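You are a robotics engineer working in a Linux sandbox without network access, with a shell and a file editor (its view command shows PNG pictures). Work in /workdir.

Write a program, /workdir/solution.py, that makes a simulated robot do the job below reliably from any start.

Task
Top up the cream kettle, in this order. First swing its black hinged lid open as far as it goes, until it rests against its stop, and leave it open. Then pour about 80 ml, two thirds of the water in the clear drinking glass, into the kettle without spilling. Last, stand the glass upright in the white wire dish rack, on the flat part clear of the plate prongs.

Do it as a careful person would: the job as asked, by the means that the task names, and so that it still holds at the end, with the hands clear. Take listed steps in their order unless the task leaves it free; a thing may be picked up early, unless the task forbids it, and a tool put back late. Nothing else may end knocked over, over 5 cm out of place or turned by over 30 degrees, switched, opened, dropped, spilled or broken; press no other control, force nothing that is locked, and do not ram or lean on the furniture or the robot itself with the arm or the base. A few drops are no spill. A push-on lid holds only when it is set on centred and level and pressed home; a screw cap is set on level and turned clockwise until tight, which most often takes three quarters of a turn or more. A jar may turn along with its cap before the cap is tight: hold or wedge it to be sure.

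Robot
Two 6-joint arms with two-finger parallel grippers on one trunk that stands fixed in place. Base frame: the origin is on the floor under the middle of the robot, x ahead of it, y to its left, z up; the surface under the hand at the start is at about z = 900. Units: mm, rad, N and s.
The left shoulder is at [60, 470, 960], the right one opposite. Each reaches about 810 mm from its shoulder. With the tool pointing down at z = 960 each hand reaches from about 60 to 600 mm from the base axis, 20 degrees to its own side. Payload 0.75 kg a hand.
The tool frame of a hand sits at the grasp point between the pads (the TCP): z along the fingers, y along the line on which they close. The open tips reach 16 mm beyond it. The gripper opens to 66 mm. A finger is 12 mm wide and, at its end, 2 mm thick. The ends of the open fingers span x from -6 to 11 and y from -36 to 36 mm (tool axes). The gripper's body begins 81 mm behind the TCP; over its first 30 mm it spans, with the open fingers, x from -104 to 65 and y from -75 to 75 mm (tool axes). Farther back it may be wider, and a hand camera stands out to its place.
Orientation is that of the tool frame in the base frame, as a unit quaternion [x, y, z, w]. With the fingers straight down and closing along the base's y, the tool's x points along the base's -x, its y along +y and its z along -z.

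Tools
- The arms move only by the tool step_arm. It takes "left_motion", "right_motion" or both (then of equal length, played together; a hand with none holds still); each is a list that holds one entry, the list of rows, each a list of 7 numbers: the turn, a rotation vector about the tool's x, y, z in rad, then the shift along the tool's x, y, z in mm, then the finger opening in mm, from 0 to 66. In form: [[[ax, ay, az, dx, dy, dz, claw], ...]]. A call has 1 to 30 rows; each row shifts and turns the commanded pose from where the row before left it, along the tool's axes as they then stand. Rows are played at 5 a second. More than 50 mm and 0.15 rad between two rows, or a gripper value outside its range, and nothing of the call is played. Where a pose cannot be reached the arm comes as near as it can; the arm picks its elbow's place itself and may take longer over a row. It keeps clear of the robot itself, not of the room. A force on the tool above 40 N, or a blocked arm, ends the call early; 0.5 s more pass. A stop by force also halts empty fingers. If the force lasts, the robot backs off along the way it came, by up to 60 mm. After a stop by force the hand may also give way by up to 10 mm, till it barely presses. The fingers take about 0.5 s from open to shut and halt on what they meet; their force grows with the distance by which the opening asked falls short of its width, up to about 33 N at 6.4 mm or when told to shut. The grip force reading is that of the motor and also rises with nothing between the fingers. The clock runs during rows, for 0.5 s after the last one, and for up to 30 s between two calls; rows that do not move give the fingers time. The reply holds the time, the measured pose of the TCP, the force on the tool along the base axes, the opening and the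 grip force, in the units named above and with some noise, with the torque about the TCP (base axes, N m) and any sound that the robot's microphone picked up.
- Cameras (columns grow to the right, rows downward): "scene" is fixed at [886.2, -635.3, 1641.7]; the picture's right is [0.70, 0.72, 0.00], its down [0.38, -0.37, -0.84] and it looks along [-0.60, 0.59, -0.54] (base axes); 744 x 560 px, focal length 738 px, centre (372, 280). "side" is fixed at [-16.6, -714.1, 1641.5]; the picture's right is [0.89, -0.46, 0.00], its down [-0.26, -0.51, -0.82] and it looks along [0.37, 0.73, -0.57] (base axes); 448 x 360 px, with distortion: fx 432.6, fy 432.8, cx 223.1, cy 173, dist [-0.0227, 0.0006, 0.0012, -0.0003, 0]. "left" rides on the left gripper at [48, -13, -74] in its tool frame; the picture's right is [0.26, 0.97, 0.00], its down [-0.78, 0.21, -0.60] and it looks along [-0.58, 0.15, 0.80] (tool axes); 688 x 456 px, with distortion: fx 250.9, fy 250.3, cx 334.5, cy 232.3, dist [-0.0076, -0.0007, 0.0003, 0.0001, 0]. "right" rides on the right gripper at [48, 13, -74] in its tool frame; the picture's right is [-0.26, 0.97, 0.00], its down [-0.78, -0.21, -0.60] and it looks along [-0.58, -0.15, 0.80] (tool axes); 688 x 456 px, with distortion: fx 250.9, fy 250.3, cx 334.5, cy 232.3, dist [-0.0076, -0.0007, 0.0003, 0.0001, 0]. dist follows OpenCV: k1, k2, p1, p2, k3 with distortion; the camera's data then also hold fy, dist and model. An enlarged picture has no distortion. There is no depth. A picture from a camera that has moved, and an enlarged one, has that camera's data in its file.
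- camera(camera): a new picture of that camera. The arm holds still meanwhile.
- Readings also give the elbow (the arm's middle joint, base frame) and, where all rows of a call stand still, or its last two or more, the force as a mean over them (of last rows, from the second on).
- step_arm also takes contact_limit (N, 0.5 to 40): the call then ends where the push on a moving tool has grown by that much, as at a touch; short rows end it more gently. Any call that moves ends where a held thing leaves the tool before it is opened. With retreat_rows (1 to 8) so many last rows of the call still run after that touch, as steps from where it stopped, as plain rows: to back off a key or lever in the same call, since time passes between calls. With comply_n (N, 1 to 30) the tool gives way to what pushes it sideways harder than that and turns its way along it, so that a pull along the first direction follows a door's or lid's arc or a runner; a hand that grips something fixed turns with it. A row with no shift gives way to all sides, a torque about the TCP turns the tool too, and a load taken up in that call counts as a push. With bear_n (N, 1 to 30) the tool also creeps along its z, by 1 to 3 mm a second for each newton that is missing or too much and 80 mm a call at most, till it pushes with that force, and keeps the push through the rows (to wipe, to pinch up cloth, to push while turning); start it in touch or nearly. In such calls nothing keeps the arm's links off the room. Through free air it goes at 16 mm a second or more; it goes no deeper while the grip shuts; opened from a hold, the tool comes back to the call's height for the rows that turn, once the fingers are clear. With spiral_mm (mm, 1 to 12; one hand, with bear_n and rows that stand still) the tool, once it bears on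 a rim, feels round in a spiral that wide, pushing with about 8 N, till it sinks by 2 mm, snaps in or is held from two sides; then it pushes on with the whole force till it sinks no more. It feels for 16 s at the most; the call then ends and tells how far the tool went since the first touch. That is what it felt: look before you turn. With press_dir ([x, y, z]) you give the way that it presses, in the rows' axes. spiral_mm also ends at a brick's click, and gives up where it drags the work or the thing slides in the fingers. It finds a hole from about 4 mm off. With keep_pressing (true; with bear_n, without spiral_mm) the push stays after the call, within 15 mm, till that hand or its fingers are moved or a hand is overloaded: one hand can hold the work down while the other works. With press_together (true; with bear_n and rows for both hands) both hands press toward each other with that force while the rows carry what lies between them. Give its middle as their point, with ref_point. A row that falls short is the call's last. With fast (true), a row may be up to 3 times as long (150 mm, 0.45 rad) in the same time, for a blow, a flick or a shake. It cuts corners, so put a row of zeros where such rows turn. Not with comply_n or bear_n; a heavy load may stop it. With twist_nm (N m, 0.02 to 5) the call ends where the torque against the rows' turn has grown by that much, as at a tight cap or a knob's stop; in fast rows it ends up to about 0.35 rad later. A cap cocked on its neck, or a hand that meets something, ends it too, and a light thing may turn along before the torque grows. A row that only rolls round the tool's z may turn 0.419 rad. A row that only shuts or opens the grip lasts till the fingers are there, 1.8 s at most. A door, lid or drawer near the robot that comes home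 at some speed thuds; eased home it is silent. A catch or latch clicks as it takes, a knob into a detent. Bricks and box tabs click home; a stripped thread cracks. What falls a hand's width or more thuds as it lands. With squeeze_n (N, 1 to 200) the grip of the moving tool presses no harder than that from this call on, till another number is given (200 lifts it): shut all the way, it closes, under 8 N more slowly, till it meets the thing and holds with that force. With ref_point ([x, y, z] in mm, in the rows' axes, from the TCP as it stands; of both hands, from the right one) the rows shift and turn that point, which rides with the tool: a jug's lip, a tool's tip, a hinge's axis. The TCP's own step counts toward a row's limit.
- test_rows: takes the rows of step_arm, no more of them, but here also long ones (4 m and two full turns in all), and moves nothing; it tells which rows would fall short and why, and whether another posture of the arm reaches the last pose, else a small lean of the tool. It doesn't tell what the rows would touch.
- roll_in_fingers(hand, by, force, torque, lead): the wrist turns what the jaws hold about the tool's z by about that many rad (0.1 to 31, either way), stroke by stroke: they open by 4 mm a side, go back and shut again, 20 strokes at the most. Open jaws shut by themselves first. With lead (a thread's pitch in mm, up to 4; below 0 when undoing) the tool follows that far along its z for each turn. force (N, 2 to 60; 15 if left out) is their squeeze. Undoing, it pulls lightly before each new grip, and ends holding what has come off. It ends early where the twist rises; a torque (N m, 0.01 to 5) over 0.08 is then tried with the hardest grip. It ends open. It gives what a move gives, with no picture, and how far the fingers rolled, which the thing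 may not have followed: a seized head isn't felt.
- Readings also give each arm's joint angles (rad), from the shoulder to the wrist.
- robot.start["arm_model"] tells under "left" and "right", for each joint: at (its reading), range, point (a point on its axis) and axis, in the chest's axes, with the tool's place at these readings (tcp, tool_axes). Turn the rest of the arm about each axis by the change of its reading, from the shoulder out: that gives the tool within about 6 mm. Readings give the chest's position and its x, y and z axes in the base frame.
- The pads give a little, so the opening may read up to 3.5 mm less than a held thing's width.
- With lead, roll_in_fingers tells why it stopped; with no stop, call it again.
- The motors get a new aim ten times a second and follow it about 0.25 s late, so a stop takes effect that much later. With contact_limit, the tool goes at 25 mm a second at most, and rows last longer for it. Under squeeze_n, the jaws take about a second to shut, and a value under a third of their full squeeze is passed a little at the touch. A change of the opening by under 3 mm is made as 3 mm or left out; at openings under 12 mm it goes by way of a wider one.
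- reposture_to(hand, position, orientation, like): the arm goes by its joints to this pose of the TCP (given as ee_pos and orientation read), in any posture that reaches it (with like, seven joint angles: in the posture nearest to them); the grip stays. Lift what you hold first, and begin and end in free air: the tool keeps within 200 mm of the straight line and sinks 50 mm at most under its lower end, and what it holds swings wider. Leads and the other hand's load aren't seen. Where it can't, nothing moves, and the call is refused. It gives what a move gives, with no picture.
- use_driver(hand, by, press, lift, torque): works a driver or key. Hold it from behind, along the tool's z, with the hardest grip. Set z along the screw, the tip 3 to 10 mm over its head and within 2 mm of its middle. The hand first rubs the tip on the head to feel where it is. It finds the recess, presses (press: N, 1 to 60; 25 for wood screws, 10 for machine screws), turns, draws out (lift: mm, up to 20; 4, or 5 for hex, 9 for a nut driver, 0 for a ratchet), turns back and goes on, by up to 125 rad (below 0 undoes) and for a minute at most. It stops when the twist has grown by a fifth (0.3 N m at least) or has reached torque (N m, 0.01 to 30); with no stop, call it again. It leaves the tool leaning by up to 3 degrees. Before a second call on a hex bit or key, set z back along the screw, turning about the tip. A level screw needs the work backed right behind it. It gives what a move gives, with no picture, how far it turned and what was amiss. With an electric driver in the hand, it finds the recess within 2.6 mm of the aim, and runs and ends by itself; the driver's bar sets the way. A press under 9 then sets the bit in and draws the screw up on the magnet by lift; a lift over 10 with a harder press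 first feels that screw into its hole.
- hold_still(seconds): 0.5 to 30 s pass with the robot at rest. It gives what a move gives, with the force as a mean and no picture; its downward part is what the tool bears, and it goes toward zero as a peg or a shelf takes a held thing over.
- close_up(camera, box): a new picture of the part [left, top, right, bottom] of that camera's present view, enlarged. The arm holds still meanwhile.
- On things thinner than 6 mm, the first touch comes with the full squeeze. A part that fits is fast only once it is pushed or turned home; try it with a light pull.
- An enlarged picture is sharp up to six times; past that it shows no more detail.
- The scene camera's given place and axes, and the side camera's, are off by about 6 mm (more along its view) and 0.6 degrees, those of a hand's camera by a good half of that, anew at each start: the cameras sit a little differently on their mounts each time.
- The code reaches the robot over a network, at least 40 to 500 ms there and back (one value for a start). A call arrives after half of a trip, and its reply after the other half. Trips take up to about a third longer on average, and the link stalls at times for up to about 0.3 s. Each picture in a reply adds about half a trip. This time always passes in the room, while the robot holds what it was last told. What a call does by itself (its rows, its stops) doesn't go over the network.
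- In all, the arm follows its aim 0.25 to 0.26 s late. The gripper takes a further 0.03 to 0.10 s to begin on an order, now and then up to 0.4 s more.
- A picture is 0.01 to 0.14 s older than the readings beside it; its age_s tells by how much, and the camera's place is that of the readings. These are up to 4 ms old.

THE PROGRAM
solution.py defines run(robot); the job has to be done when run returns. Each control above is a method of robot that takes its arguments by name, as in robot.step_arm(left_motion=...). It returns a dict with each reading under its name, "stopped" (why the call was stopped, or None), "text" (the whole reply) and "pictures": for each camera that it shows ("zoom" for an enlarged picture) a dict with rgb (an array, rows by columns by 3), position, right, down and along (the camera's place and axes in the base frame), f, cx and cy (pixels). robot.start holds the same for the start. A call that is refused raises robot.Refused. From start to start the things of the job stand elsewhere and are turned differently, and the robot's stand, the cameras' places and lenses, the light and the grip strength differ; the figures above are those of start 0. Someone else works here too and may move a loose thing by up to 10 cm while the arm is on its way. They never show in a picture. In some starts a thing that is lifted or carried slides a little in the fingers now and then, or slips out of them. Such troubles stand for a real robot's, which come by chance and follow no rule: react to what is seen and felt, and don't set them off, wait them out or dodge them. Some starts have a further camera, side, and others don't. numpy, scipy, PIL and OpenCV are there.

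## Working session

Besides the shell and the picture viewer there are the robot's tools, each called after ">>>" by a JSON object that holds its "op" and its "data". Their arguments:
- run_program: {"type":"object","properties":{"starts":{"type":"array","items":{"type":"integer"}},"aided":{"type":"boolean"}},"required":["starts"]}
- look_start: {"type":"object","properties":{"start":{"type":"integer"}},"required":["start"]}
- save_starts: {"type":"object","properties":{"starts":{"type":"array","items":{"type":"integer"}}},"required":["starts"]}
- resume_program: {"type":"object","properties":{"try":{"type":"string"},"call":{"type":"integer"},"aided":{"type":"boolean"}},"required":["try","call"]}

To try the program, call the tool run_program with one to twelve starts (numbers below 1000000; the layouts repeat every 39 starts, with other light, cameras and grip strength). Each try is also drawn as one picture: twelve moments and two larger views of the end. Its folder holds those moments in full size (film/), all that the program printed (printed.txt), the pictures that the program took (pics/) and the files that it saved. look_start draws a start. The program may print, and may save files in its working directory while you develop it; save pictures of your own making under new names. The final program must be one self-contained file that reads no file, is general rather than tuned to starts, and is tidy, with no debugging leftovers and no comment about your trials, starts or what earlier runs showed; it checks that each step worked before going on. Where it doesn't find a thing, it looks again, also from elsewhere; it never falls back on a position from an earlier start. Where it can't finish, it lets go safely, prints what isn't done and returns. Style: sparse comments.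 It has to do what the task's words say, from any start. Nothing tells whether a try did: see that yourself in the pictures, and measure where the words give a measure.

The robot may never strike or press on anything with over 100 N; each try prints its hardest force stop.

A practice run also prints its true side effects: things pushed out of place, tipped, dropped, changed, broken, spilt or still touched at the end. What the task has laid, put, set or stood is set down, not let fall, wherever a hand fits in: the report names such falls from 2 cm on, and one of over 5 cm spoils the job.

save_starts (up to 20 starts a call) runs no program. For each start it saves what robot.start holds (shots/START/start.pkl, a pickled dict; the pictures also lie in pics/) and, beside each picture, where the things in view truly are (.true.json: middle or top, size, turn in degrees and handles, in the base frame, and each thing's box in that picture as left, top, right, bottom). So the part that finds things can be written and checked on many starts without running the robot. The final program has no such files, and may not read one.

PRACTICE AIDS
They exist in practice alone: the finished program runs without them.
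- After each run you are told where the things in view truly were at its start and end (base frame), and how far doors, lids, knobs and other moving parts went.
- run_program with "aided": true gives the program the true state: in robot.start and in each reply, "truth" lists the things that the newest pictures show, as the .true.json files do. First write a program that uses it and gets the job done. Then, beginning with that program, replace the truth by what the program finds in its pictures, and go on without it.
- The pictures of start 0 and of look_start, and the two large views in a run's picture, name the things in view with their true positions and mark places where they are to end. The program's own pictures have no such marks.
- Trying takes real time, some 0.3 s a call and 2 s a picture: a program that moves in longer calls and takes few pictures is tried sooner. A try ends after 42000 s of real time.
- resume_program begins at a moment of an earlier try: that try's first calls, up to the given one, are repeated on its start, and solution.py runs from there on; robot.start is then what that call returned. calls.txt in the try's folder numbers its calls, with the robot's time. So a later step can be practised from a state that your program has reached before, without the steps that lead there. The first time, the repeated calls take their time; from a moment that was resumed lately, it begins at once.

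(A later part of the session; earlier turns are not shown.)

>>> {"op": "run_program", "data": {"starts": [38,31,23,6,35,20,4,13,30,36,10,17], "aided": true}}

```text
start 38: the program ran to its end; ended at 498 s after 244 calls; force stops 0; side effects: none; picture: runs/027_start38/film.png
truly, at the start (base frame, mm): kettle lid middle [462.0, -118.0, 1099.0], turned to -0.0 degrees (shut 0.0, open 82.0); drinking glass middle [388.0, 262.0, 956.0], turned -158.0 degrees; kettle middle [461.0, -146.0, 998.0], turned -90.0 degrees; rack top [645.0, 260.0, 928.0], turned -90.0 degrees; sponge middle [500.0, 555.0, 916.0]; kettle switch middle [365.0, -171.0, 922.0], turned to -0.0 degrees (shut 0.0, open 14.0); dishwasher tablet middle [617.0, -482.0, 911.0], turned -86.0 degrees; mug middle [615.0, -375.0, 947.0], turned -130.0 degrees; steel scourer middle [613.0, 556.0, 915.0]; dishwasher tablet middle [620.0, -520.0, 911.0], turned -83.0 degrees; tablet dish middle [620.0, -520.0, 917.0], turned -86.0 degrees; dishwasher tablet middle [623.0, -558.0, 911.0], turned -80.0 degrees; dishwasher program dial middle [305.0, 290.0, 777.0], turned to 0.0 degrees (shut 0.0, open 240.0)
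truly, at the end (base frame, mm): kettle lid middle [459.0, -168.0, 1156.0], turned to 82.0 degrees (shut 0.0, open 82.0); drinking glass middle [649.0, 388.0, 984.0], turned -134.0 degrees; kettle middle [459.0, -146.0, 998.0], turned -90.0 degrees; rack top [645.0, 260.0, 928.0], turned -90.0 degrees; sponge middle [500.0, 555.0, 916.0]; kettle switch middle [362.0, -170.0, 922.0], turned to 0.0 degrees (shut 0.0, open 14.0); steel scourer middle [613.0, 556.0, 915.0]; dishwasher tablet middle [617.0, -482.0, 911.0], turned -86.0 degrees; mug middle [615.0, -375.0, 947.0], turned -130.0 degrees; dishwasher tablet middle [620.0, -520.0, 911.0], turned -83.0 degrees; tablet dish middle [620.0, -520.0, 917.0], turned -86.0 degrees; dishwasher program dial middle [305.0, 290.0, 777.0], turned to 0.0 degrees (shut 0.0, open 240.0); dishwasher tablet middle [623.0, -558.0, 911.0], turned -80.0 degrees
truly, parts that move: kettle lid turns from 0 (shut) to 82 (open) degrees: -0 at the start, -0 to 82 on the way, 82 at the end; kettle switch turns from 0 (shut) to 14 (open) degrees: -0 at the start, -0 to -0 on the way, 0 at the end; dishwasher program dial turns from 0 (shut) to 240 (open) degrees: 0 at the start, 0 to 0 on the way, 0 at the end; dishwasher start button slides from 0 (shut) to 2 (open) mm: -0 at the start, -0 to -0 on the way, -0 at the end; top kitchen unit drawer slides from 0 (shut) to 460 (open) mm: 0 at the start, 0 to 0 on the way, 0 at the end; dishwasher power button slides from 0 (shut) to 2 (open) mm: -0 at the start, -0 to -0 on the way, -0 at the end; soap pump slides from 0 (shut) to 13 (open) mm: -0 at the start, -0 to -0 on the way, -0 at the end
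Poured 74 of 121 ml.

start 31: the program ran to its end; ended at 476 s after 238 calls; force stops 0; side effects: none; picture: runs/027_start31/film.png
truly, at the start (base frame, mm): kettle lid middle [392.0, -101.0, 1099.0], turned to -0.0 degrees (shut 0.0, open 82.0); drinking glass middle [431.0, 127.0, 956.0], turned -41.0 degrees; kettle middle [384.0, -74.0, 998.0], turned 108.0 degrees; rack top [645.0, 260.0, 928.0], turned -90.0 degrees; sponge middle [500.0, 555.0, 916.0]; dishwasher tablet middle [617.0, -482.0, 911.0], turned -86.0 degrees; mug middle [615.0, -375.0, 947.0], turned -130.0 degrees; steel scourer middle [613.0, 556.0, 915.0]; dishwasher tablet middle [620.0, -520.0, 911.0], turned -83.0 degrees; tablet dish middle [620.0, -520.0, 917.0], turned -86.0 degrees; dishwasher tablet middle [623.0, -558.0, 911.0], turned -80.0 degrees; dishwasher program dial middle [305.0, 290.0, 777.0], turned to 0.0 degrees (shut 0.0, open 240.0)
truly, at the end (base frame, mm): kettle lid middle [377.0, -56.0, 1156.0], turned to 81.9 degrees (shut 0.0, open 82.0); drinking glass middle [674.0, 390.0, 984.0], turned 13.0 degrees; kettle middle [384.0, -77.0, 998.0], turned 107.0 degrees; rack top [645.0, 260.0, 928.0], turned -90.0 degrees; sponge middle [500.0, 555.0, 916.0]; steel scourer middle [613.0, 556.0, 915.0]; dishwasher tablet middle [617.0, -482.0, 911.0], turned -86.0 degrees; mug middle [615.0, -375.0, 947.0], turned -130.0 degrees; dishwasher tablet middle [620.0, -520.0, 911.0], turned -83.0 degrees; tablet dish middle [620.0, -520.0, 917.0], turned -86.0 degrees; dishwasher tablet middle [623.0, -558.0, 911.0], turned -80.0 degrees; dishwasher program dial middle [305.0, 290.0, 777.0], turned to 0.0 degrees (shut 0.0, open 240.0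)
truly, parts that move: kettle lid turns from 0 (shut) to 82 (open) degrees: -0 at the start, -0 to 82 on the way, 81.9 at the end; dishwasher program dial turns from 0 (shut) to 240 (open) degrees: 0 at the start, 0 to 0 on the way, 0 at the end; kettle switch turns from 0 (shut) to 14 (open) degrees: -0 at the start, -0 to -0 on the way, 0 at the end; dishwasher start button slides from 0 (shut) to 2 (open) mm: -0 at the start, -0 to -0 on the way, -0 at the end; dishwasher power button slides from 0 (shut) to 2 (open) mm: -0 at the start, -0 to -0 on the way, -0 at the end; top kitchen unit drawer slides from 0 (shut) to 460 (open) mm: 0 at the start, 0 to 0 on the way, 0 at the end; soap pump slides from 0 (shut) to 13 (open) mm: -0 at the start, -0 to -0 on the way, -0 at the end
Poured 83 of 122 ml.

start 23: the program ran to its end; ended at 706 s after 314 calls; force stops 0; side effects: none; picture: runs/027_start23/film.png
truly, at the start (base frame, mm): kettle lid middle [344.0, -122.0, 1099.0], turned to -0.0 degrees (shut 0.0, open 82.0); drinking glass middle [442.0, 344.0, 956.0], turned 59.0 degrees; kettle middle [334.0, -96.0, 998.0], turned 112.0 degrees; rack top [595.0, 260.0, 928.0], turned -90.0 degrees; sponge middle [450.0, 555.0, 916.0]; dishwasher tablet middle [567.0, -482.0, 911.0], turned -86.0 degrees; mug middle [565.0, -375.0, 947.0], turned -130.0 degrees; steel scourer middle [563.0, 556.0, 915.0]; dishwasher tablet middle [570.0, -520.0, 911.0], turned -83.0 degrees; tablet dish middle [570.0, -520.0, 917.0], turned -86.0 degrees; dishwasher tablet middle [573.0, -558.0, 911.0], turned -80.0 degrees; washing-up liquid middle [665.0, 555.0, 1012.0], turned -15.0 degrees; dishwasher program dial middle [255.0, 290.0, 777.0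], turned to 0.0 degrees (shut 0.0, open 240.0)
truly, at the end (base frame, mm): kettle lid middle [357.0, -21.0, 1156.0], turned to 82.0 degrees (shut 0.0, open 82.0); drinking glass middle [623.0, 390.0, 984.0], turned 40.0 degrees; kettle middle [365.0, -41.0, 998.0], turned 109.0 degrees; rack top [595.0, 260.0, 928.0], turned -90.0 degrees; sponge middle [450.0, 555.0, 916.0]; dishwasher tablet middle [567.0, -482.0, 911.0], turned -86.0 degrees; mug middle [565.0, -375.0, 947.0], turned -130.0 degrees; steel scourer middle [563.0, 556.0, 915.0]; dishwasher tablet middle [570.0, -520.0, 911.0], turned -83.0 degrees; tablet dish middle [570.0, -520.0, 917.0], turned -86.0 degrees; dishwasher tablet middle [573.0, -558.0, 911.0], turned -80.0 degrees; washing-up liquid middle [665.0, 555.0, 1012.0], turned -15.0 degrees; dishwasher program dial middle [255.0, 290.0, 777.0], turned to 0.0 degrees (shut 0.0, open 240.0)
truly, parts that move: kettle lid turns from 0 (shut) to 82 (open) degrees: -0 at the start, -0 to 82 on the way, 82 at the end; dishwasher program dial turns from 0 (shut) to 240 (open) degrees: 0 at the start, 0 to 0 on the way, 0 at the end; kettle switch turns from 0 (shut) to 14 (open) degrees: -0 at the start, -0 to -0 on the way, 0 at the end; top kitchen unit drawer slides from 0 (shut) to 460 (open) mm: 0 at the start, 0 to 0 on the way, 0 at the end; dishwasher power button slides from 0 (shut) to 2 (open) mm: -0 at the start, -0 to -0 on the way, -0 at the end; dishwasher start button slides from 0 (shut) to 2 (open) mm: -0 at the start, -0 to -0 on the way, -0 at the end; soap pump slides from 0 (shut) to 13 (open) mm: -0 at the start, -0 to -0 on the way, -0 at the end
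Setback: the left arm was stopped (stopped in row 2 (left hand): the held thing left the tool; the commanded pose is now the measured one)
Setback: the kettle is not where it was
Poured 80 of 119 ml.

start 6: the program ran to its end; ended at 484 s after 226 calls; force stops 0; side effects: none; picture: runs/027_start6/film.png
truly, at the start (base frame, mm): kettle lid middle [360.0, -27.0, 1099.0], turned to -0.0 degrees (shut 0.0, open 82.0); drinking glass middle [299.0, 315.0, 956.0], turned -12.0 degrees; kettle middle [357.0, 1.0, 998.0], turned 98.0 degrees; rack top [595.0, 310.0, 928.0], turned -90.0 degrees; sponge middle [450.0, 605.0, 916.0]; dishwasher tablet middle [567.0, -432.0, 911.0], turned -86.0 degrees; dishwasher tablet middle [570.0, -470.0, 911.0], turned -83.0 degrees; tablet dish middle [570.0, -470.0, 917.0], turned -86.0 degrees; dishwasher tablet middle [573.0, -508.0, 911.0], turned -80.0 degrees; mug middle [565.0, -325.0, 947.0], turned -130.0 degrees; steel scourer middle [563.0, 606.0, 915.0]; dishwasher program dial middle [255.0, 340.0, 777.0], turned to 0.0 degrees (shut 0.0, open 240.0); washing-up liquid middle [665.0, 605.0, 1012.0], turned -15.0 degrees; carrot end middle [615.0, -665.0, 914.0], turned -80.0 degrees; carrot end middle [595.0, -700.0, 918.0], turned 50.0 degrees
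truly, at the end (base frame, mm): kettle lid middle [353.0, 19.0, 1156.0], turned to 82.0 degrees (shut 0.0, open 82.0); drinking glass middle [622.0, 438.0, 984.0], turned 86.0 degrees; kettle middle [357.0, -2.0, 998.0], turned 97.0 degrees; rack top [595.0, 310.0, 928.0], turned -90.0 degrees; sponge middle [450.0, 605.0, 916.0]; dishwasher tablet middle [567.0, -432.0, 911.0], turned -86.0 degrees; dishwasher tablet middle [570.0, -470.0, 911.0], turned -83.0 degrees; tablet dish middle [570.0, -470.0, 917.0], turned -86.0 degrees; dishwasher tablet middle [573.0, -508.0, 911.0], turned -80.0 degrees; steel scourer middle [563.0, 606.0, 915.0]; mug middle [565.0, -325.0, 947.0], turned -130.0 degrees; dishwasher program dial middle [255.0, 340.0, 777.0], turned to 0.0 degrees (shut 0.0, open 240.0); washing-up liquid middle [665.0, 605.0, 1012.0], turned -15.0 degrees; carrot end middle [615.0, -665.0, 914.0], turned -80.0 degrees; carrot end middle [595.0, -700.0, 918.0], turned 50.0 degrees
truly, parts that move: kettle lid turns from 0 (shut) to 82 (open) degrees: -0 at the start, -0 to 82 on the way, 82 at the end; dishwasher program dial turns from 0 (shut) to 240 (open) degrees: 0 at the start, 0 to 0 on the way, 0 at the end; kettle switch turns from 0 (shut) to 14 (open) degrees: -0 at the start, -0 to -0 on the way, 0 at the end; top kitchen unit drawer slides from 0 (shut) to 460 (open) mm: 0 at the start, 0 to 0 on the way, 0 at the end; dishwasher start button slides from 0 (shut) to 2 (open) mm: -0 at the start, -0 to -0 on the way, -0 at the end; dishwasher power button slides from 0 (shut) to 2 (open) mm: -0 at the start, -0 to -0 on the way, -0 at the end; soap pump slides from 0 (shut) to 13 (open) mm: -0 at the start, -0 to -0 on the way, -0 at the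 end
Poured 78 of 118 ml.

start 35: the program ran to its end; ended at 377 s after 188 calls; force stops 0; side effects: none; picture: runs/027_start35/film.png
truly, at the start (base frame, mm): kettle lid middle [323.0, -69.0, 1099.0], turned to -0.0 degrees (shut 0.0, open 82.0); drinking glass middle [334.0, 198.0, 956.0], turned 56.0 degrees; kettle middle [323.0, -41.0, 998.0], turned 89.0 degrees; sponge middle [450.0, 605.0, 916.0]; dishwasher tablet middle [570.0, -470.0, 911.0], turned -83.0 degrees; dishwasher tablet middle [567.0, -432.0, 911.0], turned -86.0 degrees; tablet dish middle [570.0, -470.0, 917.0], turned -86.0 degrees; dishwasher tablet middle [573.0, -508.0, 911.0], turned -80.0 degrees; mug middle [565.0, -325.0, 947.0], turned -130.0 degrees; steel scourer middle [563.0, 606.0, 915.0]; dishwasher program dial middle [255.0, 340.0, 777.0], turned to 0.0 degrees (shut 0.0, open 240.0); washing-up liquid middle [665.0, 605.0, 1012.0], turned -15.0 degrees; carrot end middle [615.0, -665.0, 914.0], turned -80.0 degrees; carrot end middle [595.0, -700.0, 918.0], turned 50.0 degrees; teaspoon middle [665.0, -510.0, 907.0], turned -82.0 degrees
truly, at the end (base frame, mm): kettle lid middle [323.0, -23.0, 1156.0], turned to 81.9 degrees (shut 0.0, open 82.0); drinking glass middle [623.0, 439.0, 984.0], turned 136.0 degrees; kettle middle [323.0, -44.0, 998.0], turned 88.0 degrees; sponge middle [450.0, 605.0, 916.0]; dishwasher tablet middle [570.0, -470.0, 911.0], turned -83.0 degrees; dishwasher tablet middle [567.0, -432.0, 911.0], turned -86.0 degrees; tablet dish middle [570.0, -470.0, 917.0], turned -86.0 degrees; dishwasher tablet middle [573.0, -508.0, 911.0], turned -80.0 degrees; mug middle [565.0, -325.0, 947.0], turned -130.0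 degrees; steel scourer middle [563.0, 606.0, 915.0]; dishwasher program dial middle [255.0, 340.0, 777.0], turned to 0.0 degrees (shut 0.0, open 240.0); washing-up liquid middle [665.0, 605.0, 1012.0], turned -15.0 degrees; carrot end middle [615.0, -665.0, 914.0], turned -80.0 degrees; carrot end middle [595.0, -700.0, 918.0], turned 50.0 degrees; teaspoon middle [665.0, -510.0, 907.0], turned -82.0 degrees
truly, parts that move: kettle lid turns from 0 (shut) to 82 (open) degrees: -0 at the start, -0 to 82 on the way, 81.9 at the end; dishwasher program dial turns from 0 (shut) to 240 (open) degrees: 0 at the start, 0 to 0 on the way, 0 at the end; kettle switch turns from 0 (shut) to 14 (open) degrees: -0 at the start, -0 to -0 on the way, 0 at the end; dishwasher start button slides from 0 (shut) to 2 (open) mm: -0 at the start, -0 to -0 on the way, -0 at the end; top kitchen unit drawer slides from 0 (shut) to 460 (open) mm: 0 at the start, 0 to 0 on the way, 0 at the end; dishwasher power button slides from 0 (shut) to 2 (open) mm: -0 at the start, -0 to -0 on the way, -0 at the end; soap pump slides from 0 (shut) to 13 (open) mm: -0 at the start, -0 to -0 on the way, -0 at the end
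Poured 80 of 120 ml.

start 20: the program ran to its end; ended at 430 s after 191 calls; force stops 0; side effects: none; picture: runs/027_start20/film.png
truly, at the start (base frame, mm): kettle lid middle [422.0, -42.0, 1099.0], turned to -0.0 degrees (shut 0.0, open 82.0); drinking glass middle [430.0, 232.0, 956.0], turned 111.0 degrees; kettle middle [425.0, -70.0, 998.0], turned -83.0 degrees; rack top [645.0, 260.0, 928.0], turned -90.0 degrees; sponge middle [500.0, 555.0, 916.0]; dishwasher tablet middle [617.0, -482.0, 911.0], turned -86.0 degrees; mug middle [615.0, -375.0, 947.0], turned -130.0 degrees; steel scourer middle [613.0, 556.0, 915.0]; dishwasher tablet middle [620.0, -520.0, 911.0], turned -83.0 degrees; tablet dish middle [620.0, -520.0, 917.0], turned -86.0 degrees; dishwasher tablet middle [623.0, -558.0, 911.0], turned -80.0 degrees; dishwasher program dial middle [305.0, 290.0, 777.0], turned to 0.0 degrees (shut 0.0, open 240.0); kettle switch middle [331.0, -105.0, 922.0], turned to -0.0 degrees (shut 0.0, open 14.0)
truly, at the end (base frame, mm): kettle lid middle [427.0, -90.0, 1156.0], turned to 81.9 degrees (shut 0.0, open 82.0); drinking glass middle [674.0, 389.0, 984.0], turned 180.0 degrees; kettle middle [424.0, -68.0, 998.0], turned -83.0 degrees; rack top [645.0, 260.0, 928.0], turned -90.0 degrees; sponge middle [500.0, 555.0, 916.0]; dishwasher tablet middle [617.0, -482.0, 911.0], turned -86.0 degrees; mug middle [615.0, -375.0, 947.0], turned -130.0 degrees; steel scourer middle [613.0, 556.0, 915.0]; dishwasher tablet middle [620.0, -520.0, 911.0], turned -83.0 degrees; tablet dish middle [620.0, -520.0, 917.0], turned -86.0 degrees; dishwasher tablet middle [623.0, -558.0, 911.0], turned -80.0 degrees; kettle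 switch middle [331.0, -104.0, 922.0], turned to 0.0 degrees (shut 0.0, open 14.0)
truly, parts that move: kettle lid turns from 0 (shut) to 82 (open) degrees: -0 at the start, -0 to 82 on the way, 81.9 at the end; dishwasher program dial turns from 0 (shut) to 240 (open) degrees: 0 at the start, 0 to 0 on the way, 0 at the end; kettle switch turns from 0 (shut) to 14 (open) degrees: -0 at the start, -0 to -0 on the way, 0 at the end; dishwasher start button slides from 0 (shut) to 2 (open) mm: -0 at the start, -0 to -0 on the way, -0 at the end; soap pump slides from 0 (shut) to 13 (open) mm: -0 at the start, -0 to -0 on the way, -0 at the end
Poured 78 of 120 ml.

start 4: the program ran to its end; ended at 418 s after 196 calls; force stops 0; side effects: none; picture: runs/027_start4/film.png
truly, at the start (base frame, mm): kettle lid middle [366.0, -123.0, 1099.0], turned to -0.0 degrees (shut 0.0, open 82.0); drinking glass middle [322.0, 139.0, 956.0], turned 12.0 degrees; kettle middle [349.0, -101.0, 998.0], turned 129.0 degrees; rack top [595.0, 210.0, 928.0], turned -90.0 degrees; sponge middle [450.0, 505.0, 916.0]; mug middle [565.0, -425.0, 947.0], turned -130.0 degrees; steel scourer middle [563.0, 506.0, 915.0]; dishwasher tablet middle [567.0, -532.0, 911.0], turned -86.0 degrees; dishwasher tablet middle [570.0, -570.0, 911.0], turned -83.0 degrees; tablet dish middle [570.0, -570.0, 917.0], turned -86.0 degrees; dishwasher tablet middle [573.0, -608.0, 911.0], turned -80.0 degrees; washing-up liquid middle [665.0, 505.0, 1012.0], turned -15.0 degrees; dishwasher power button middle [264.0, 300.0, 771.0], slid to -0.0 (shut 0.0, open 2.0); top kitchen unit drawer middle [484.0, -353.0, 772.0], slid to 0.0 (shut 0.0, open 460.0); dishwasher program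 dial middle [255.0, 240.0, 777.0], turned to 0.0 degrees (shut 0.0, open 240.0)
truly, at the end (base frame, mm): kettle lid middle [335.0, -85.0, 1156.0], turned to 81.9 degrees (shut 0.0, open 82.0); drinking glass middle [621.0, 338.0, 984.0], turned 90.0 degrees; kettle middle [349.0, -102.0, 998.0], turned 128.0 degrees; rack top [595.0, 210.0, 928.0], turned -90.0 degrees; sponge middle [450.0, 505.0, 916.0]; mug middle [565.0, -425.0, 947.0], turned -130.0 degrees; steel scourer middle [563.0, 506.0, 915.0]; dishwasher tablet middle [567.0, -532.0, 911.0], turned -86.0 degrees; dishwasher tablet middle [570.0, -570.0, 911.0], turned -83.0 degrees; tablet dish middle [570.0, -570.0, 917.0], turned -86.0 degrees; dishwasher tablet middle [573.0, -608.0, 911.0], turned -80.0 degrees; washing-up liquid middle [665.0, 505.0, 1012.0], turned -15.0 degrees; dishwasher power button middle [264.0, 300.0, 771.0], slid to -0.0 (shut 0.0, open 2.0); top kitchen unit drawer middle [484.0, -353.0, 772.0], slid to 0.0 (shut 0.0, open 460.0); dishwasher program dial middle [255.0, 240.0, 777.0], turned to 0.0 degrees (shut 0.0, open 240.0)
truly, parts that move: kettle lid turns from 0 (shut) to 82 (open) degrees: -0 at the start, -0 to 82 on the way, 81.9 at the end; dishwasher power button slides from 0 (shut) to 2 (open) mm: -0 at the start, -0 to -0 on the way, -0 at the end; top kitchen unit drawer slides from 0 (shut) to 460 (open) mm: 0 at the start, 0 to 0 on the way, 0 at the end; dishwasher program dial turns from 0 (shut) to 240 (open) degrees: 0 at the start, 0 to 0 on the way, 0 at the end; kettle switch turns from 0 (shut) to 14 (open) degrees: -0 at the start, -0 to -0 on the way, 0 at the end; soap pump slides from 0 (shut) to 13 (open) mm: -0 at the start, -0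 to -0 on the way, -0 at the end
Poured 81 of 120 ml.

start 13: the program ran to its end; ended at 459 s after 193 calls; force stops 0; side effects: none; picture: runs/027_start13/film.png
truly, at the start (base frame, mm): kettle lid middle [380.0, -117.0, 1099.0], turned to -0.0 degrees (shut 0.0, open 82.0); drinking glass middle [413.0, 177.0, 956.0], turned -135.0 degrees; kettle middle [352.0, -115.0, 998.0], turned 176.0 degrees; rack top [595.0, 110.0, 928.0], turned -90.0 degrees; sponge middle [450.0, 405.0, 916.0]; mug middle [565.0, -525.0, 947.0], turned -130.0 degrees; steel scourer middle [563.0, 406.0, 915.0]; dishwasher tablet middle [567.0, -632.0, 911.0], turned -86.0 degrees; washing-up liquid middle [665.0, 405.0, 1012.0], turned -15.0 degrees; dishwasher tablet middle [570.0, -670.0, 911.0], turned -83.0 degrees; tablet dish middle [570.0, -670.0, 917.0], turned -86.0 degrees; top kitchen unit drawer middle [484.0, -453.0, 772.0], slid to 0.0 (shut 0.0, open 460.0); dishwasher tablet middle [573.0, -708.0, 911.0], turned -80.0 degrees; dinner plate middle [642.0, -330.0, 912.0], turned -90.0 degrees
truly, at the end (base frame, mm): kettle lid middle [328.0, -110.0, 1156.0], turned to 81.8 degrees (shut 0.0, open 82.0); drinking glass middle [623.0, 208.0, 984.0], turned -146.0 degrees; kettle middle [350.0, -112.0, 998.0], turned 174.0 degrees; rack top [595.0, 110.0, 928.0], turned -90.0 degrees; sponge middle [450.0, 405.0, 916.0]; mug middle [565.0, -525.0, 947.0], turned -130.0 degrees; steel scourer middle [563.0, 406.0, 915.0]; dishwasher tablet middle [567.0, -632.0, 911.0], turned -86.0 degrees; washing-up liquid middle [665.0, 405.0, 1012.0], turned -15.0 degrees; dishwasher tablet middle [570.0, -670.0, 911.0], turned -83.0 degrees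; tablet dish middle [570.0, -670.0, 917.0], turned -86.0 degrees; top kitchen unit drawer middle [484.0, -453.0, 772.0], slid to 0.0 (shut 0.0, open 460.0); dishwasher tablet middle [573.0, -708.0, 911.0], turned -80.0 degrees; dinner plate middle [642.0, -330.0, 912.0], turned -90.0 degrees
truly, parts that move: kettle lid turns from 0 (shut) to 82 (open) degrees: -0 at the start, -0 to 82 on the way, 81.8 at the end; top kitchen unit drawer slides from 0 (shut) to 460 (open) mm: 0 at the start, 0 to 0 on the way, 0 at the end; kettle switch turns from 0 (shut) to 14 (open) degrees: -0 at the start, -0 to -0 on the way, 0 at the end; dishwasher program dial turns from 0 (shut) to 240 (open) degrees: 0 at the start, 0 to 0 on the way, 0 at the end; soap pump slides from 0 (shut) to 13 (open) mm: -0 at the start, -0 to -0 on the way, -0 at the end
Poured 84 of 120 ml.

start 30: the program ran to its end; ended at 462 s after 185 calls; force stops 0; side effects: none; picture: runs/027_start30/film.png
truly, at the start (base frame, mm): kettle lid middle [336.0, 27.0, 1099.0], turned to -0.0 degrees (shut 0.0, open 82.0); drinking glass middle [419.0, 191.0, 956.0], turned -122.0 degrees; kettle middle [363.0, 18.0, 998.0], turned -16.0 degrees; rack top [595.0, 360.0, 928.0], turned -90.0 degrees; sponge middle [450.0, 655.0, 916.0]; dishwasher tablet middle [573.0, -458.0, 911.0], turned -80.0 degrees; dishwasher tablet middle [570.0, -420.0, 911.0], turned -83.0 degrees; tablet dish middle [570.0, -420.0, 917.0], turned -86.0 degrees; dishwasher tablet middle [567.0, -382.0, 911.0], turned -86.0 degrees; mug middle [565.0, -275.0, 947.0], turned -130.0 degrees; steel scourer middle [563.0, 656.0, 915.0]; carrot end middle [595.0, -650.0, 918.0], turned 50.0 degrees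; carrot end middle [615.0, -615.0, 914.0], turned -80.0 degrees; side plate middle [615.0, -640.0, 910.0], turned -90.0 degrees; washing-up liquid middle [665.0, 655.0, 1012.0], turned -15.0 degrees; teaspoon middle [665.0, -460.0, 907.0], turned -82.0 degrees
truly, at the end (base frame, mm): kettle lid middle [383.0, 14.0, 1156.0], turned to 81.9 degrees (shut 0.0, open 82.0); drinking glass middle [623.0, 460.0, 984.0], turned -50.0 degrees; kettle middle [362.0, 19.0, 998.0], turned -16.0 degrees; rack top [595.0, 360.0, 928.0], turned -90.0 degrees; sponge middle [450.0, 655.0, 916.0]; dishwasher tablet middle [573.0, -458.0, 911.0], turned -80.0 degrees; dishwasher tablet middle [570.0, -420.0, 911.0], turned -83.0 degrees; tablet dish middle [570.0, -420.0, 917.0], turned -86.0 degrees; dishwasher tablet middle [567.0, -382.0, 911.0], turned -86.0 degrees; steel scourer middle [563.0, 656.0, 915.0]; mug middle [565.0, -275.0, 947.0], turned -130.0 degrees; carrot end middle [595.0, -650.0, 918.0], turned 50.0 degrees; carrot end middle [615.0, -615.0, 914.0], turned -80.0 degrees; side plate middle [615.0, -640.0, 910.0], turned -90.0 degrees; washing-up liquid middle [665.0, 655.0, 1012.0], turned -15.0 degrees
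truly, parts that move: kettle lid turns from 0 (shut) to 82 (open) degrees: -0 at the start, -0 to 82 on the way, 81.9 at the end; kettle switch turns from 0 (shut) to 14 (open) degrees: -0 at the start, -0 to -0 on the way, 0 at the end; dishwasher program dial turns from 0 (shut) to 240 (open) degrees: 0 at the start, 0 to 0 on the way, 0 at the end; top kitchen unit drawer slides from 0 (shut) to 460 (open) mm: 0 at the start, 0 to 0 on the way, 0 at the end
Poured 85 of 121 ml.

start 36: the program ran to its end; ended at 462 s after 181 calls; force stops 0; side effects: none; picture: runs/027_start36/film.png
truly, at the start (base frame, mm): kettle lid middle [337.0, -102.0, 1099.0], turned to -0.0 degrees (shut 0.0, open 82.0); drinking glass middle [407.0, 230.0, 956.0], turned -8.0 degrees; kettle middle [364.0, -111.0, 998.0], turned -18.0 degrees; rack top [595.0, 310.0, 928.0], turned -90.0 degrees; sponge middle [450.0, 605.0, 916.0]; kettle switch middle [357.0, -210.0, 922.0], turned to -0.0 degrees (shut 0.0, open 14.0); dishwasher tablet middle [567.0, -432.0, 911.0], turned -86.0 degrees; dishwasher tablet middle [570.0, -470.0, 911.0], turned -83.0 degrees; tablet dish middle [570.0, -470.0, 917.0], turned -86.0 degrees; dishwasher tablet middle [573.0, -508.0, 911.0], turned -80.0 degrees; mug middle [565.0, -325.0, 947.0], turned -130.0 degrees; steel scourer middle [563.0, 606.0, 915.0]; dishwasher program dial middle [255.0, 340.0, 777.0], turned to 0.0 degrees (shut 0.0, open 240.0); washing-up liquid middle [665.0, 605.0, 1012.0], turned -15.0 degrees; carrot end middle [615.0, -665.0, 914.0], turned -80.0 degrees; carrot end middle [595.0, -700.0, 918.0], turned 50.0 degrees
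truly, at the end (base frame, mm): kettle lid middle [384.0, -116.0, 1156.0], turned to 81.9 degrees (shut 0.0, open 82.0); drinking glass middle [623.0, 440.0, 984.0], turned 60.0 degrees; kettle middle [363.0, -109.0, 998.0], turned -18.0 degrees; rack top [595.0, 310.0, 928.0], turned -90.0 degrees; sponge middle [450.0, 605.0, 916.0]; kettle switch middle [356.0, -208.0, 922.0], turned to 0.0 degrees (shut 0.0, open 14.0); dishwasher tablet middle [567.0, -432.0, 911.0], turned -86.0 degrees; dishwasher tablet middle [570.0, -470.0, 911.0], turned -83.0 degrees; tablet dish middle [570.0, -470.0, 917.0], turned -86.0 degrees; dishwasher tablet middle [573.0, -508.0, 911.0], turned -80.0 degrees; mug middle [565.0, -325.0, 947.0], turned -130.0 degrees; steel scourer middle [563.0, 606.0, 915.0]; dishwasher program dial middle [255.0, 340.0, 777.0], turned to 0.0 degrees (shut 0.0, open 240.0); washing-up liquid middle [665.0, 605.0, 1012.0], turned -15.0 degrees; carrot end middle [615.0, -665.0, 914.0], turned -80.0 degrees; carrot end middle [595.0, -700.0, 918.0], turned 50.0 degrees
truly, parts that move: kettle lid turns from 0 (shut) to 82 (open) degrees: -0 at the start, -0 to 82 on the way, 81.9 at the end; kettle switch turns from 0 (shut) to 14 (open) degrees: -0 at the start, -0 to -0 on the way, 0 at the end; dishwasher program dial turns from 0 (shut) to 240 (open) degrees: 0 at the start, 0 to 0 on the way, 0 at the end; dishwasher start button slides from 0 (shut) to 2 (open) mm: -0 at the start, -0 to -0 on the way, -0 at the end; top kitchen unit drawer slides from 0 (shut) to 460 (open) mm: 0 at the start, 0 to 0 on the way, 0 at the end; dishwasher power button slides from 0 (shut) to 2 (open) mm: -0 at the start, -0 to -0 on the way, -0 at the end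; soap pump slides from 0 (shut) to 13 (open) mm: -0 at the start, -0 to -0 on the way, -0 at the end
Poured 78 of 119 ml.

start 10: the program ran to its end; ended at 514 s after 237 calls; force stops 0; side effects: none; picture: runs/027_start10/film.png
truly, at the start (base frame, mm): kettle lid middle [362.0, -89.0, 1099.0], turned to -0.0 degrees (shut 0.0, open 82.0); drinking glass middle [467.0, 189.0, 956.0], turned -91.0 degrees; kettle middle [366.0, -61.0, 998.0], turned 82.0 degrees; rack top [595.0, 310.0, 928.0], turned -90.0 degrees; sponge middle [450.0, 605.0, 916.0]; dishwasher tablet middle [567.0, -432.0, 911.0], turned -86.0 degrees; dishwasher tablet middle [570.0, -470.0, 911.0], turned -83.0 degrees; tablet dish middle [570.0, -470.0, 917.0], turned -86.0 degrees; dishwasher tablet middle [573.0, -508.0, 911.0], turned -80.0 degrees; mug middle [565.0, -325.0, 947.0], turned -130.0 degrees; steel scourer middle [563.0, 606.0, 915.0]; washing-up liquid middle [665.0, 605.0, 1012.0], turned -15.0 degrees; carrot end middle [615.0, -665.0, 914.0], turned -80.0 degrees; carrot end middle [595.0, -700.0, 918.0], turned 50.0 degrees; teaspoon middle [665.0, -510.0, 907.0], turned -82.0 degrees
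truly, at the end (base frame, mm): kettle lid middle [367.0, -43.0, 1156.0], turned to 81.9 degrees (shut 0.0, open 82.0); drinking glass middle [621.0, 440.0, 984.0], turned -146.0 degrees; kettle middle [365.0, -64.0, 998.0], turned 82.0 degrees; rack top [595.0, 310.0, 928.0], turned -90.0 degrees; sponge middle [450.0, 605.0, 916.0]; dishwasher tablet middle [567.0, -432.0, 911.0], turned -86.0 degrees; dishwasher tablet middle [570.0, -470.0, 911.0], turned -83.0 degrees; tablet dish middle [570.0, -470.0, 917.0], turned -86.0 degrees; dishwasher tablet middle [573.0, -508.0, 911.0], turned -80.0 degrees; mug middle [565.0, -325.0, 947.0], turned -130.0 degrees; steel scourer middle [563.0, 606.0, 915.0]; washing-up liquid middle [665.0, 605.0, 1012.0], turned -15.0 degrees; carrot end middle [615.0, -665.0, 914.0], turned -80.0 degrees; carrot end middle [595.0, -700.0, 918.0], turned 50.0 degrees; teaspoon middle [665.0, -510.0, 907.0], turned -82.0 degrees
truly, parts that move: kettle lid turns from 0 (shut) to 82 (open) degrees: -0 at the start, -0 to 82 on the way, 81.9 at the end; kettle switch turns from 0 (shut) to 14 (open) degrees: -0 at the start, -0 to -0 on the way, 0 at the end; dishwasher program dial turns from 0 (shut) to 240 (open) degrees: 0 at the start, 0 to 0 on the way, 0 at the end; top kitchen unit drawer slides from 0 (shut) to 460 (open) mm: 0 at the start, 0 to 0 on the way, 0 at the end; dishwasher power button slides from 0 (shut) to 2 (open) mm: -0 at the start, -0 to -0 on the way, -0 at the end; soap pump slides from 0 (shut) to 13 (open) mm: -0 at the start, -0 to -0 on the way, -0 at the end
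Poured 78 of 120 ml.

start 17: the program ran to its end; ended at 1059 s after 628 calls; force stops 1, the hardest at 40 N; side effects: spare glass tipped; spilled 89 ml or g; spilled 28 ml, which were soaked up; spare glass was dropped, not set down; something was spilt; picture: runs/027_start17/film.png
truly, at the start (base frame, mm): kettle lid middle [425.0, -27.0, 1099.0], turned to -0.0 degrees (shut 0.0, open 82.0); drinking glass middle [418.0, 168.0, 956.0], turned -1.0 degrees; kettle middle [428.0, -55.0, 998.0], turned -83.0 degrees; rack top [695.0, 310.0, 928.0], turned -90.0 degrees; sponge middle [550.0, 605.0, 916.0]; dishwasher power button middle [364.0, 400.0, 771.0], slid to -0.0 (shut 0.0, open 2.0); dishwasher program dial middle [355.0, 340.0, 777.0], turned to 0.0 degrees (shut 0.0, open 240.0); dishwasher tablet middle [667.0, -432.0, 911.0], turned -86.0 degrees; dishwasher tablet middle [670.0, -470.0, 911.0], turned -83.0 degrees; tablet dish middle [670.0, -470.0, 917.0], turned -86.0 degrees; kettle switch middle [335.0, -91.0, 922.0], turned to -0.0 degrees (shut 0.0, open 14.0); dishwasher tablet middle [673.0, -508.0, 911.0], turned -80.0 degrees
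truly, at the end (base frame, mm): kettle lid middle [433.0, -70.0, 1156.0], turned to 82.0 degrees (shut 0.0, open 82.0); drinking glass middle [436.0, 196.0, 930.0], turned -24.0 degrees; kettle middle [429.0, -49.0, 998.0], turned -81.0 degrees; rack top [695.0, 310.0, 928.0], turned -90.0 degrees; sponge middle [550.0, 605.0, 916.0]; dishwasher power button middle [364.0, 400.0, 771.0], slid to -0.0 (shut 0.0, open 2.0); dishwasher program dial middle [355.0, 340.0, 777.0], turned to 0.0 degrees (shut 0.0, open 240.0); dishwasher tablet middle [667.0, -432.0, 911.0], turned -86.0 degrees; dishwasher tablet middle [670.0, -470.0, 911.0], turned -83.0 degrees; tablet dish middle [670.0, -470.0, 917.0], turned -86.0 degrees; dishwasher tablet middle [673.0, -508.0, 911.0], turned -80.0 degrees; kettle switch middle [337.0, -88.0, 922.0], turned to 0.0 degrees (shut 0.0, open 14.0)
truly, parts that move: kettle lid turns from 0 (shut) to 82 (open) degrees: -0 at the start, -0 to 82 on the way, 82 at the end; dishwasher power button slides from 0 (shut) to 2 (open) mm: -0 at the start, -0 to -0 on the way, -0 at the end; dishwasher program dial turns from 0 (shut) to 240 (open) degrees: 0 at the start, 0 to 0 on the way, 0 at the end; kettle switch turns from 0 (shut) to 14 (open) degrees: -0 at the start, -0 to -0 on the way, 0 at the end; dishwasher start button slides from 0 (shut) to 2 (open) mm: -0 at the start, -0 to -0 on the way, -0 at the end; top kitchen unit drawer slides from 0 (shut) to 460 (open) mm: 0 at the start, 0 to 0 on the way, 0 at the end
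Setback: the left arm was stopped (stopped in row 5 (left hand): the force on the tool passed its limit at 40 N (the readings are from after the stop); the commanded pose is now the measured one)
Setback: the left arm was stopped (stopped in row 12 (left hand): the held thing left the tool; the commanded pose is now the measured one)
Setback: could not find the glass
Setback: could not find the glass
Setback: could not get a clear view of the glass
Setback: could not get a clear view of the glass
Setback: could not find the glass
Not done: pour the water; stand the glass in the rack
```

```bash
cd /workdir; cp -r src ckpt/src5; grep -v "  see\|bear\|located\|water_level\|bare_spots" runs/027_start17/log.txt | cut -c1-230 | head -60
```

```text
[  2    2] resync left -> None cpu 0
[ 10   30] resync right -> None cpu 0
[ 15   40] read_lid -> None cpu 1 K [2. 1.] 0 lid -0.00 0 G [2.2 1. ] [418.0, 168.0, 956.0] 0
[ 15   40] study_kettle -> None cpu 6 K [2. 1.] 0 lid -0.00 0 G [2.2 1. ] [418.0, 168.0, 956.0] 0
[ 15   40] find rack kettle glass -> None cpu 15 K [2. 1.] 0 lid -0.00 0 G [2.2 1. ] [418.0, 168.0, 956.0] 0
[ 15   40] plan_opening -> (5, 'right', np.float64(0.65)) cpu 0
[ 24   68]   settle left 3 [ 0.  -0.  -0.   0.1  0.  -0.1] [-0.  -0.   0.4 -0.1  0.   0.1] [0.6 0.9 0.9 0.3 1.6 0.4]
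[ 31   82] press_on left 36 -> True cpu 0 F 16.50 0.10 K [2. 1.] 0 lid -0.00 0 G [2.6 0.3] [418.0, 168.0, 956.0] 0
[ 32   84] REPLY stopped in row 5 (left hand): the force on the tool passed its limit at 40 N (the readings are from after the stop); the commanded pose is now the measured one
[ 33   85] resync left -> None cpu 0
[ 36   90] resync right -> None cpu 0
[ 37   96] swing_lid TROUBLE the left arm was stopped (stopped in row 5 (left hand): the force on the tool passed its limit at 40 N (the readings are from after the stop); the commanded pose is now the measured one)
[ 38   97] grip right -> 66.00 cpu 0 K [ 2. -2.] -1 lid -0.00 0 G [2.6 0.3] [418.0, 168.0, 956.0] 0
[ 41  109] grip left -> 66.00 cpu 0 K [ 2. -2.] -1 lid -0.00 0 G [2.6 0.3] [418.0, 168.0, 956.0] 0
[ 44  114] read_lid -> None cpu 0 K [2. 1.] 0 lid -0.00 0 G [2.5 0.3] [418.0, 168.0, 956.0] 0
[ 44  114] review_lid -> None cpu 1 K [2. 1.] 0 lid -0.00 0 G [2.5 0.3] [418.0, 168.0, 956.0] 0
[ 45  120] regroup -> None cpu 1 K [2. 1.] 0 lid -0.00 0 G [2.5 0.3] [418.0, 168.0, 956.0] 0
[ 45  120] plan_opening -> (5, 'right', np.float64(0.65)) cpu 0
[ 53  137]   settle left 4 [-0.1  0.1 -0.1  0.4  0.3 -0.4] [-0.   0.1  0.1  0.1 -0.1 -0.2] [1.2 0.8 0.8 0.3 0.6 1.1]
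[ 60  151] press_on left 36 -> True cpu 0 F 16.60 0.00 K [2. 2.] 0 lid -0.00 0 G [2.5 0.4] [418.0, 168.0, 956.0] 0
[ 66  163] grip right -> 22.90 cpu 0 F 16.50 21.20 K [ 3. -0.] -1 lid -0.00 0 G [2.5 0.4] [418.0, 168.0, 956.0] 0
[ 78  187] pull_knob right -> None cpu 0 F 16.00 21.00 K [ 3. -1.] -2 lid 82.00 82 G [2.5 0.4] [418.0, 168.0, 956.0] 0
[ 80  191] grip right -> 37.60 cpu 0 F 15.90 0.00 K [ 2. -1.] -1 lid 82.00 82 G [2.5 0.4] [418.0, 168.0, 956.0] 0
[ 85  207] swing_lid -> None cpu 2 F 16.60 0.00 K [ 2. -1.] -1 lid 82.00 82 G [2.5 0.4] [418.0, 168.0, 956.0] 0
[ 86  209] grip right -> 65.60 cpu 0 K [ 2. -1.] -1 lid 82.00 82 G [2.5 0.4] [418.0, 168.0, 956.0] 0
[ 89  220] grip left -> 66.00 cpu 0 K [ 2. -1.] -1 lid 82.00 82 G [2.5 0.4] [418.0, 168.0, 956.0] 0
[ 92  226] read_lid -> None cpu 0 K [2. 1.] 0 lid 82.00 82 G [2.5 0.3] [418.0, 168.0, 956.0] 0
[ 92  226] review_lid -> None cpu 1 K [2. 1.] 0 lid 82.00 82 G [2.5 0.3] [418.0, 168.0, 956.0] 0
[ 98  230] water -> 120.49 cpu 2 K [2. 1.] 0 lid 82.00 82 G [1.3 1.7] [418.0, 168.0, 956.0] 0
[ 98  230] grip_options left -> [23, 21, 14, 9, 8, 10] cpu 1
[ 98  230] grip_options right -> [26, 28, 23, 29, 37, 71] cpu 2
[116  265] grip left -> 54.30 cpu 0 F 21.30 0.10 K [2. 1.] 0 lid 82.00 82 G [1.4 1.5] [418.0, 168.0, 956.0] 0
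[120  268] check_hold left -> 29.99 cpu 9 F 21.20 0.00 K [2. 2.] 0 lid 82.00 82 H [0.1 0.1 1.4] tilt 0 2.10 [2.  0.7] [  0.5   0.  -30. ]
[122  281] press_on left 65 -> True cpu 0 F 20.60 0.00 K [2. 2.] 0 lid 82.00 82 H [ 0.8 -0.3  1.7] tilt 0 2.00 [2.  0.7] [  0.5   0.  -30. ]
[124  284] grip left -> 66.00 cpu 0 K [2. 2.] 0 lid 82.00 82 G [ 0.8 -0.3] [419.0, 169.0, 956.0] 0
[124  284] drop_hold left -> None cpu 0 K [2. 2.] 0 lid 82.00 82 G [ 0.8 -0.3] [419.0, 169.0, 956.0] 0
[124  284] lift left -> False cpu 9 K [2. 2.] 0 lid 82.00 82 G [ 0.8 -0.3] [419.0, 169.0, 956.0] 0
[142  321] grip left -> 54.10 cpu 0 F 21.10 0.10 K [1. 1.] 0 lid 82.00 82 G [1.4 0.9] [419.0, 169.0, 956.0] 0
[146  324] check_hold left -> 1.86 cpu 7 F 20.90 0.00 K [1. 1.] 0 lid 82.00 82 H [ 0.2  1.1 -2.4] tilt 0 0.60 [ 0.1 -0.3] [-0.4 -0.3 -1.8]
[146  324] lift left -> True cpu 7 F 20.90 0.00 K [1. 1.] 0 lid 82.00 82 H [ 0.2  1.1 -2.4] tilt 0 0.60 [ 0.1 -0.3] [-0.4 -0.3 -1.8]
[148  324] take left -> None cpu 23 F 20.90 0.00 K [1. 1.] 0 lid 82.00 82 H [-0.8  1.1 -5.8] tilt 0 0.60 [ 0.2 -0.3] [-0.4 -0.3 -1.8]
[148  324] fetch -> left cpu 26 F 20.90 0.00 K [1. 1.] 0 lid 82.00 82 H [-0.8  1.1 -5.8] tilt 0 0.60 [ 0.2 -0.3] [-0.4 -0.3 -1.8]
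[148  324] plan_pour left -> [(8, -60, 8)] cpu 0
[149  337] REPLY heard: thud | stopped in row 12 (left hand): the held thing left the tool; the commanded pose is now the measured one
[149  337] pour TROUBLE the left arm was stopped (stopped in row 12 (left hand): the held thing left the tool; the commanded pose is now the measured one)
[150  338] resync left -> None cpu 0
[151  340] grip left -> 0.00 cpu 0 F 17.00 0.00 K [1. 1.] 0 lid 82.00 82 H [-11.3 -30.7 178.8] tilt 85 1.00 [ 0.2 -0.3] [-0.4 -0.3 -1.8]
[154  346] grip left -> 66.00 cpu 0 K [1. 1.] 0 lid 82.00 82 G [-10.7 -31.3] [436.0, 196.0, 930.0] 85
[154  346] drop_hold left -> None cpu 0 K [1. 1.] 0 lid 82.00 82 G [-10.7 -31.3] [436.0, 196.0, 930.0] 85
[156  357] regroup -> None cpu 0 K [1. 1.] 0 lid 82.00 82 G [-10.7 -31.3] [436.0, 196.0, 930.0] 85
[173  381] resync right -> None cpu 0
[196  415] find glass -> None cpu 20 K [2. 1.] 0 lid 82.00 82 G [ 121.3 -353.4] [436.0, 196.0, 930.0] 85
[256  497] find TROUBLE could not find the glass
[256  497] water TROUBLE could not find the glass
[257  511] regroup -> None cpu 0 K [2. 1.] 0 lid 82.00 82 G [ 121.8 -352.8] [436.0, 196.0, 930.0] 85
[292  560] find glass -> None cpu 19 K [3. 1.] 0 lid 82.00 82 G [  66.1 -402. ] [436.0, 196.0, 930.0] 85
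[352  638] find TROUBLE could not find the glass
[352  638] water TROUBLE could not find the glass
[353  652] regroup -> None cpu 0 K [3. 1.] 0 lid 82.00 82 G [  66.3 -401.5] [436.0, 196.0, 930.0] 85
[384  687] find glass -> None cpu 15 K [4. 2.] 0 lid 82.00 82 G [  67.3 -402.6] [436.0, 196.0, 930.0] 85
```

```bash
cd /workdir && grep -v "  see\|bear\|located\|water_level\|bare_spots" runs/027_start23/log.txt | cut -c1-200 | sed -n 8,50p
```

```text
[ 32   80]   settle left 4 [ 0.1  0.  -0.1 -0.4  0.1  0.5] [ 0.   0.   0.3 -0.  -0.   0.1] [1.3 1.  0.7 0.5 1.9 1.2]
[ 36   86] grip left -> 22.80 cpu 0 F 22.90 17.50 K [-3. -3.] 0 lid 0.00 0 G [-3.9 -4.4] [442.0, 344.0, 956.0] 0
[ 43   94] REPLY stopped in row 2 (left hand): the held thing left the tool; the commanded pose is now the measured one
[ 43   94] pull_knob TROUBLE the left arm was stopped (stopped in row 2 (left hand): the held thing left the tool; the commanded pose is now the measured one)
[ 44   95] resync left -> None cpu 0
[ 46   98] grip left -> 38.00 cpu 0 F 0.10 18.20 K [-3. -2.] 0 lid -0.00 0 G [-3.9 -4.4] [442.0, 344.0, 956.0] 0
[ 48  101] resync right -> None cpu 0
[ 52  114] swing_lid TROUBLE the left arm was stopped (stopped in row 2 (left hand): the held thing left the tool; the commanded pose is now the measured one)
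[ 54  121] grip right -> 66.10 cpu 0 F 0.20 0.10 K [-3. -2.] 0 lid -0.00 0 G [-3.9 -4.4] [442.0, 344.0, 956.0] 0
[ 55  123] grip left -> 66.10 cpu 0 K [-3. -2.] 0 lid -0.00 0 G [-3.9 -4.4] [442.0, 344.0, 956.0] 0
[ 59  131] read_lid -> None cpu 0 K [-3. -4.] 0 lid -0.00 0 G [-4.6 -4.2] [442.0, 344.0, 956.0] 0
[ 59  131] review_lid -> None cpu 1 K [-3. -4.] 0 lid -0.00 0 G [-4.6 -4.2] [442.0, 344.0, 956.0] 0
[ 60  138] regroup -> None cpu 1 K [-3. -4.] 0 lid -0.00 0 G [-4.6 -4.2] [442.0, 344.0, 956.0] 0
[ 60  138] plan_opening -> (19, 'left', np.float64(0.3)) cpu 0
[ 73  164] press_on right 36 -> True cpu 0 F 0.10 18.10 K [-3. -4.] 0 lid -0.00 0 G [-4.5 -4.1] [442.0, 344.0, 956.0] 0
[ 79  175] grip left -> 22.80 cpu 0 F 22.90 17.60 K [-2. -2.] 1 lid 0.00 0 G [-4.5 -4.1] [442.0, 344.0, 956.0] 0
[ 92  195] pull_knob left -> None cpu 0 F 22.90 17.90 K [-5. -2.] 3 lid 82.00 82 G [-4.5 -4.1] [442.0, 344.0, 956.0] 0
[ 94  198] grip left -> 38.40 cpu 0 F 0.00 17.80 K [-5. -2.] 3 lid 82.00 82 G [-4.5 -4.1] [442.0, 344.0, 956.0] 0
[ 99  214] swing_lid -> None cpu 1 F 0.10 18.00 K [-5. -2.] 3 lid 82.00 82 G [-4.5 -4.1] [442.0, 344.0, 956.0] 0
[101  222] grip right -> 66.10 cpu 0 F 0.00 0.10 K [-5. -2.] 3 lid 82.00 82 G [-4.5 -4.1] [442.0, 344.0, 956.0] 0
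[102  224] grip left -> 66.10 cpu 0 K [-5. -2.] 3 lid 82.00 82 G [-4.5 -4.1] [442.0, 344.0, 956.0] 0
[105  230] read_lid -> None cpu 0 K [-3. -4.] 0 lid 82.00 80 G [-4.5 -4.1] [442.0, 344.0, 956.0] 0
[105  230] review_lid -> None cpu 1 K [-3. -4.] 0 lid 82.00 80 G [-4.5 -4.1] [442.0, 344.0, 956.0] 0
[111  236] water -> 118.98 cpu 2 K [-3. -4.] 0 lid 82.00 80 G [-4.5 -3.2] [442.0, 344.0, 956.0] 0
[111  236] grip_options left -> [] cpu 1
[111  236] grip_options right -> [21, 19, 13, 8, 7, 8] cpu 1
[111  236] plan_spot -> (np.float64(26.278464081373492), array([290.,  80., 900.])) cpu 8
[129  275] grip left -> 54.00 cpu 0 F 23.50 0.00 K [-4. -4.] 0 lid 82.00 80 G [-3.6 -3.3] [441.0, 344.0, 956.0] 0
[133  278] check_hold left -> 2.42 cpu 6 F 23.10 0.10 K [-3. -4.] 0 lid 82.00 80 H [-4.4 -4.4 -1.2] tilt 0 1.00 [ 0.7 -0.1] [-2.2 -0.2 -1. ]
[133  278] lift left -> True cpu 6 F 23.10 0.10 K [-3. -4.] 0 lid 82.00 80 H [-4.4 -4.4 -1.2] tilt 0 1.00 [ 0.7 -0.1] [-2.2 -0.2 -1. ]
[135  278] take left -> None cpu 10 F 23.10 0.10 K [-3. -4.] 0 lid 82.00 80 H [-5.4 -3.3 -3.3] tilt 0 1.00 [ 0.7 -0.1] [-2.2 -0.2 -1. ]
[135  278] plan_spot -> (np.float64(26.264581434260876), array([290.,  80., 900.])) cpu 6
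[139  297] check_hold left -> 2.56 cpu 6 F 22.90 0.00 K [-3. -3.] 0 lid 82.00 80 H [-4.2 -3.7 -1.1] tilt 0 0.80 [ 0.5 -0.7] [-2.3 -0.3 -1.1]
[145  322] check_hold left -> 3.66 cpu 6 F 22.50 0.00 K [-2. -3.] 0 lid 82.00 80 H [-4.5 -4.7 -3.3] tilt 2 1.10 [ 0.4 -1.2] [-1.7 -0.3 -3.2]
[150  331] check_hold left -> 3.97 cpu 6 F 22.70 0.00 K [-2. -4.] 0 lid 82.00 80 H [-2.  -3.1 -2.5] tilt 1 1.20 [ 0.1 -2.6] [-3.3 -0.1 -2.2]
[157  347] press_on left 55 -> True cpu 0 F 22.50 0.10 K [-2. -4.] 0 lid 82.00 80 H [-2.2 -3.7 -3. ] tilt 0 0.80 [ 0.1 -2.6] [-3.3 -0.1 -2.2]
[159  350] grip left -> 65.40 cpu 0 K [-2. -4.] 0 lid 82.00 80 G [-2.2 -3.7] [292.0, 82.0, 956.0] 0
[159  350] drop_hold left -> None cpu 0 K [-2. -4.] 0 lid 82.00 80 G [-2.2 -3.7] [292.0, 82.0, 956.0] 0
[160  353] set_down left -> None cpu 25 K [-2. -4.] 0 lid 82.00 80 G [-2.2 -3.7] [292.0, 82.0, 956.0] 0
[172  371] take TROUBLE the kettle is not where it was
[172  371] fetch TROUBLE the kettle is not where it was
[187  411] read_lid -> None cpu 1 K [-2. -5.] 0 lid 82.00 81 G [-2.7 -4. ] [292.0, 82.0, 956.0] 0
[187  411] study_kettle -> None cpu 4 K [-2. -5.] 0 lid 82.00 81 G [-2.7 -4. ] [292.0, 82.0, 956.0] 0
```

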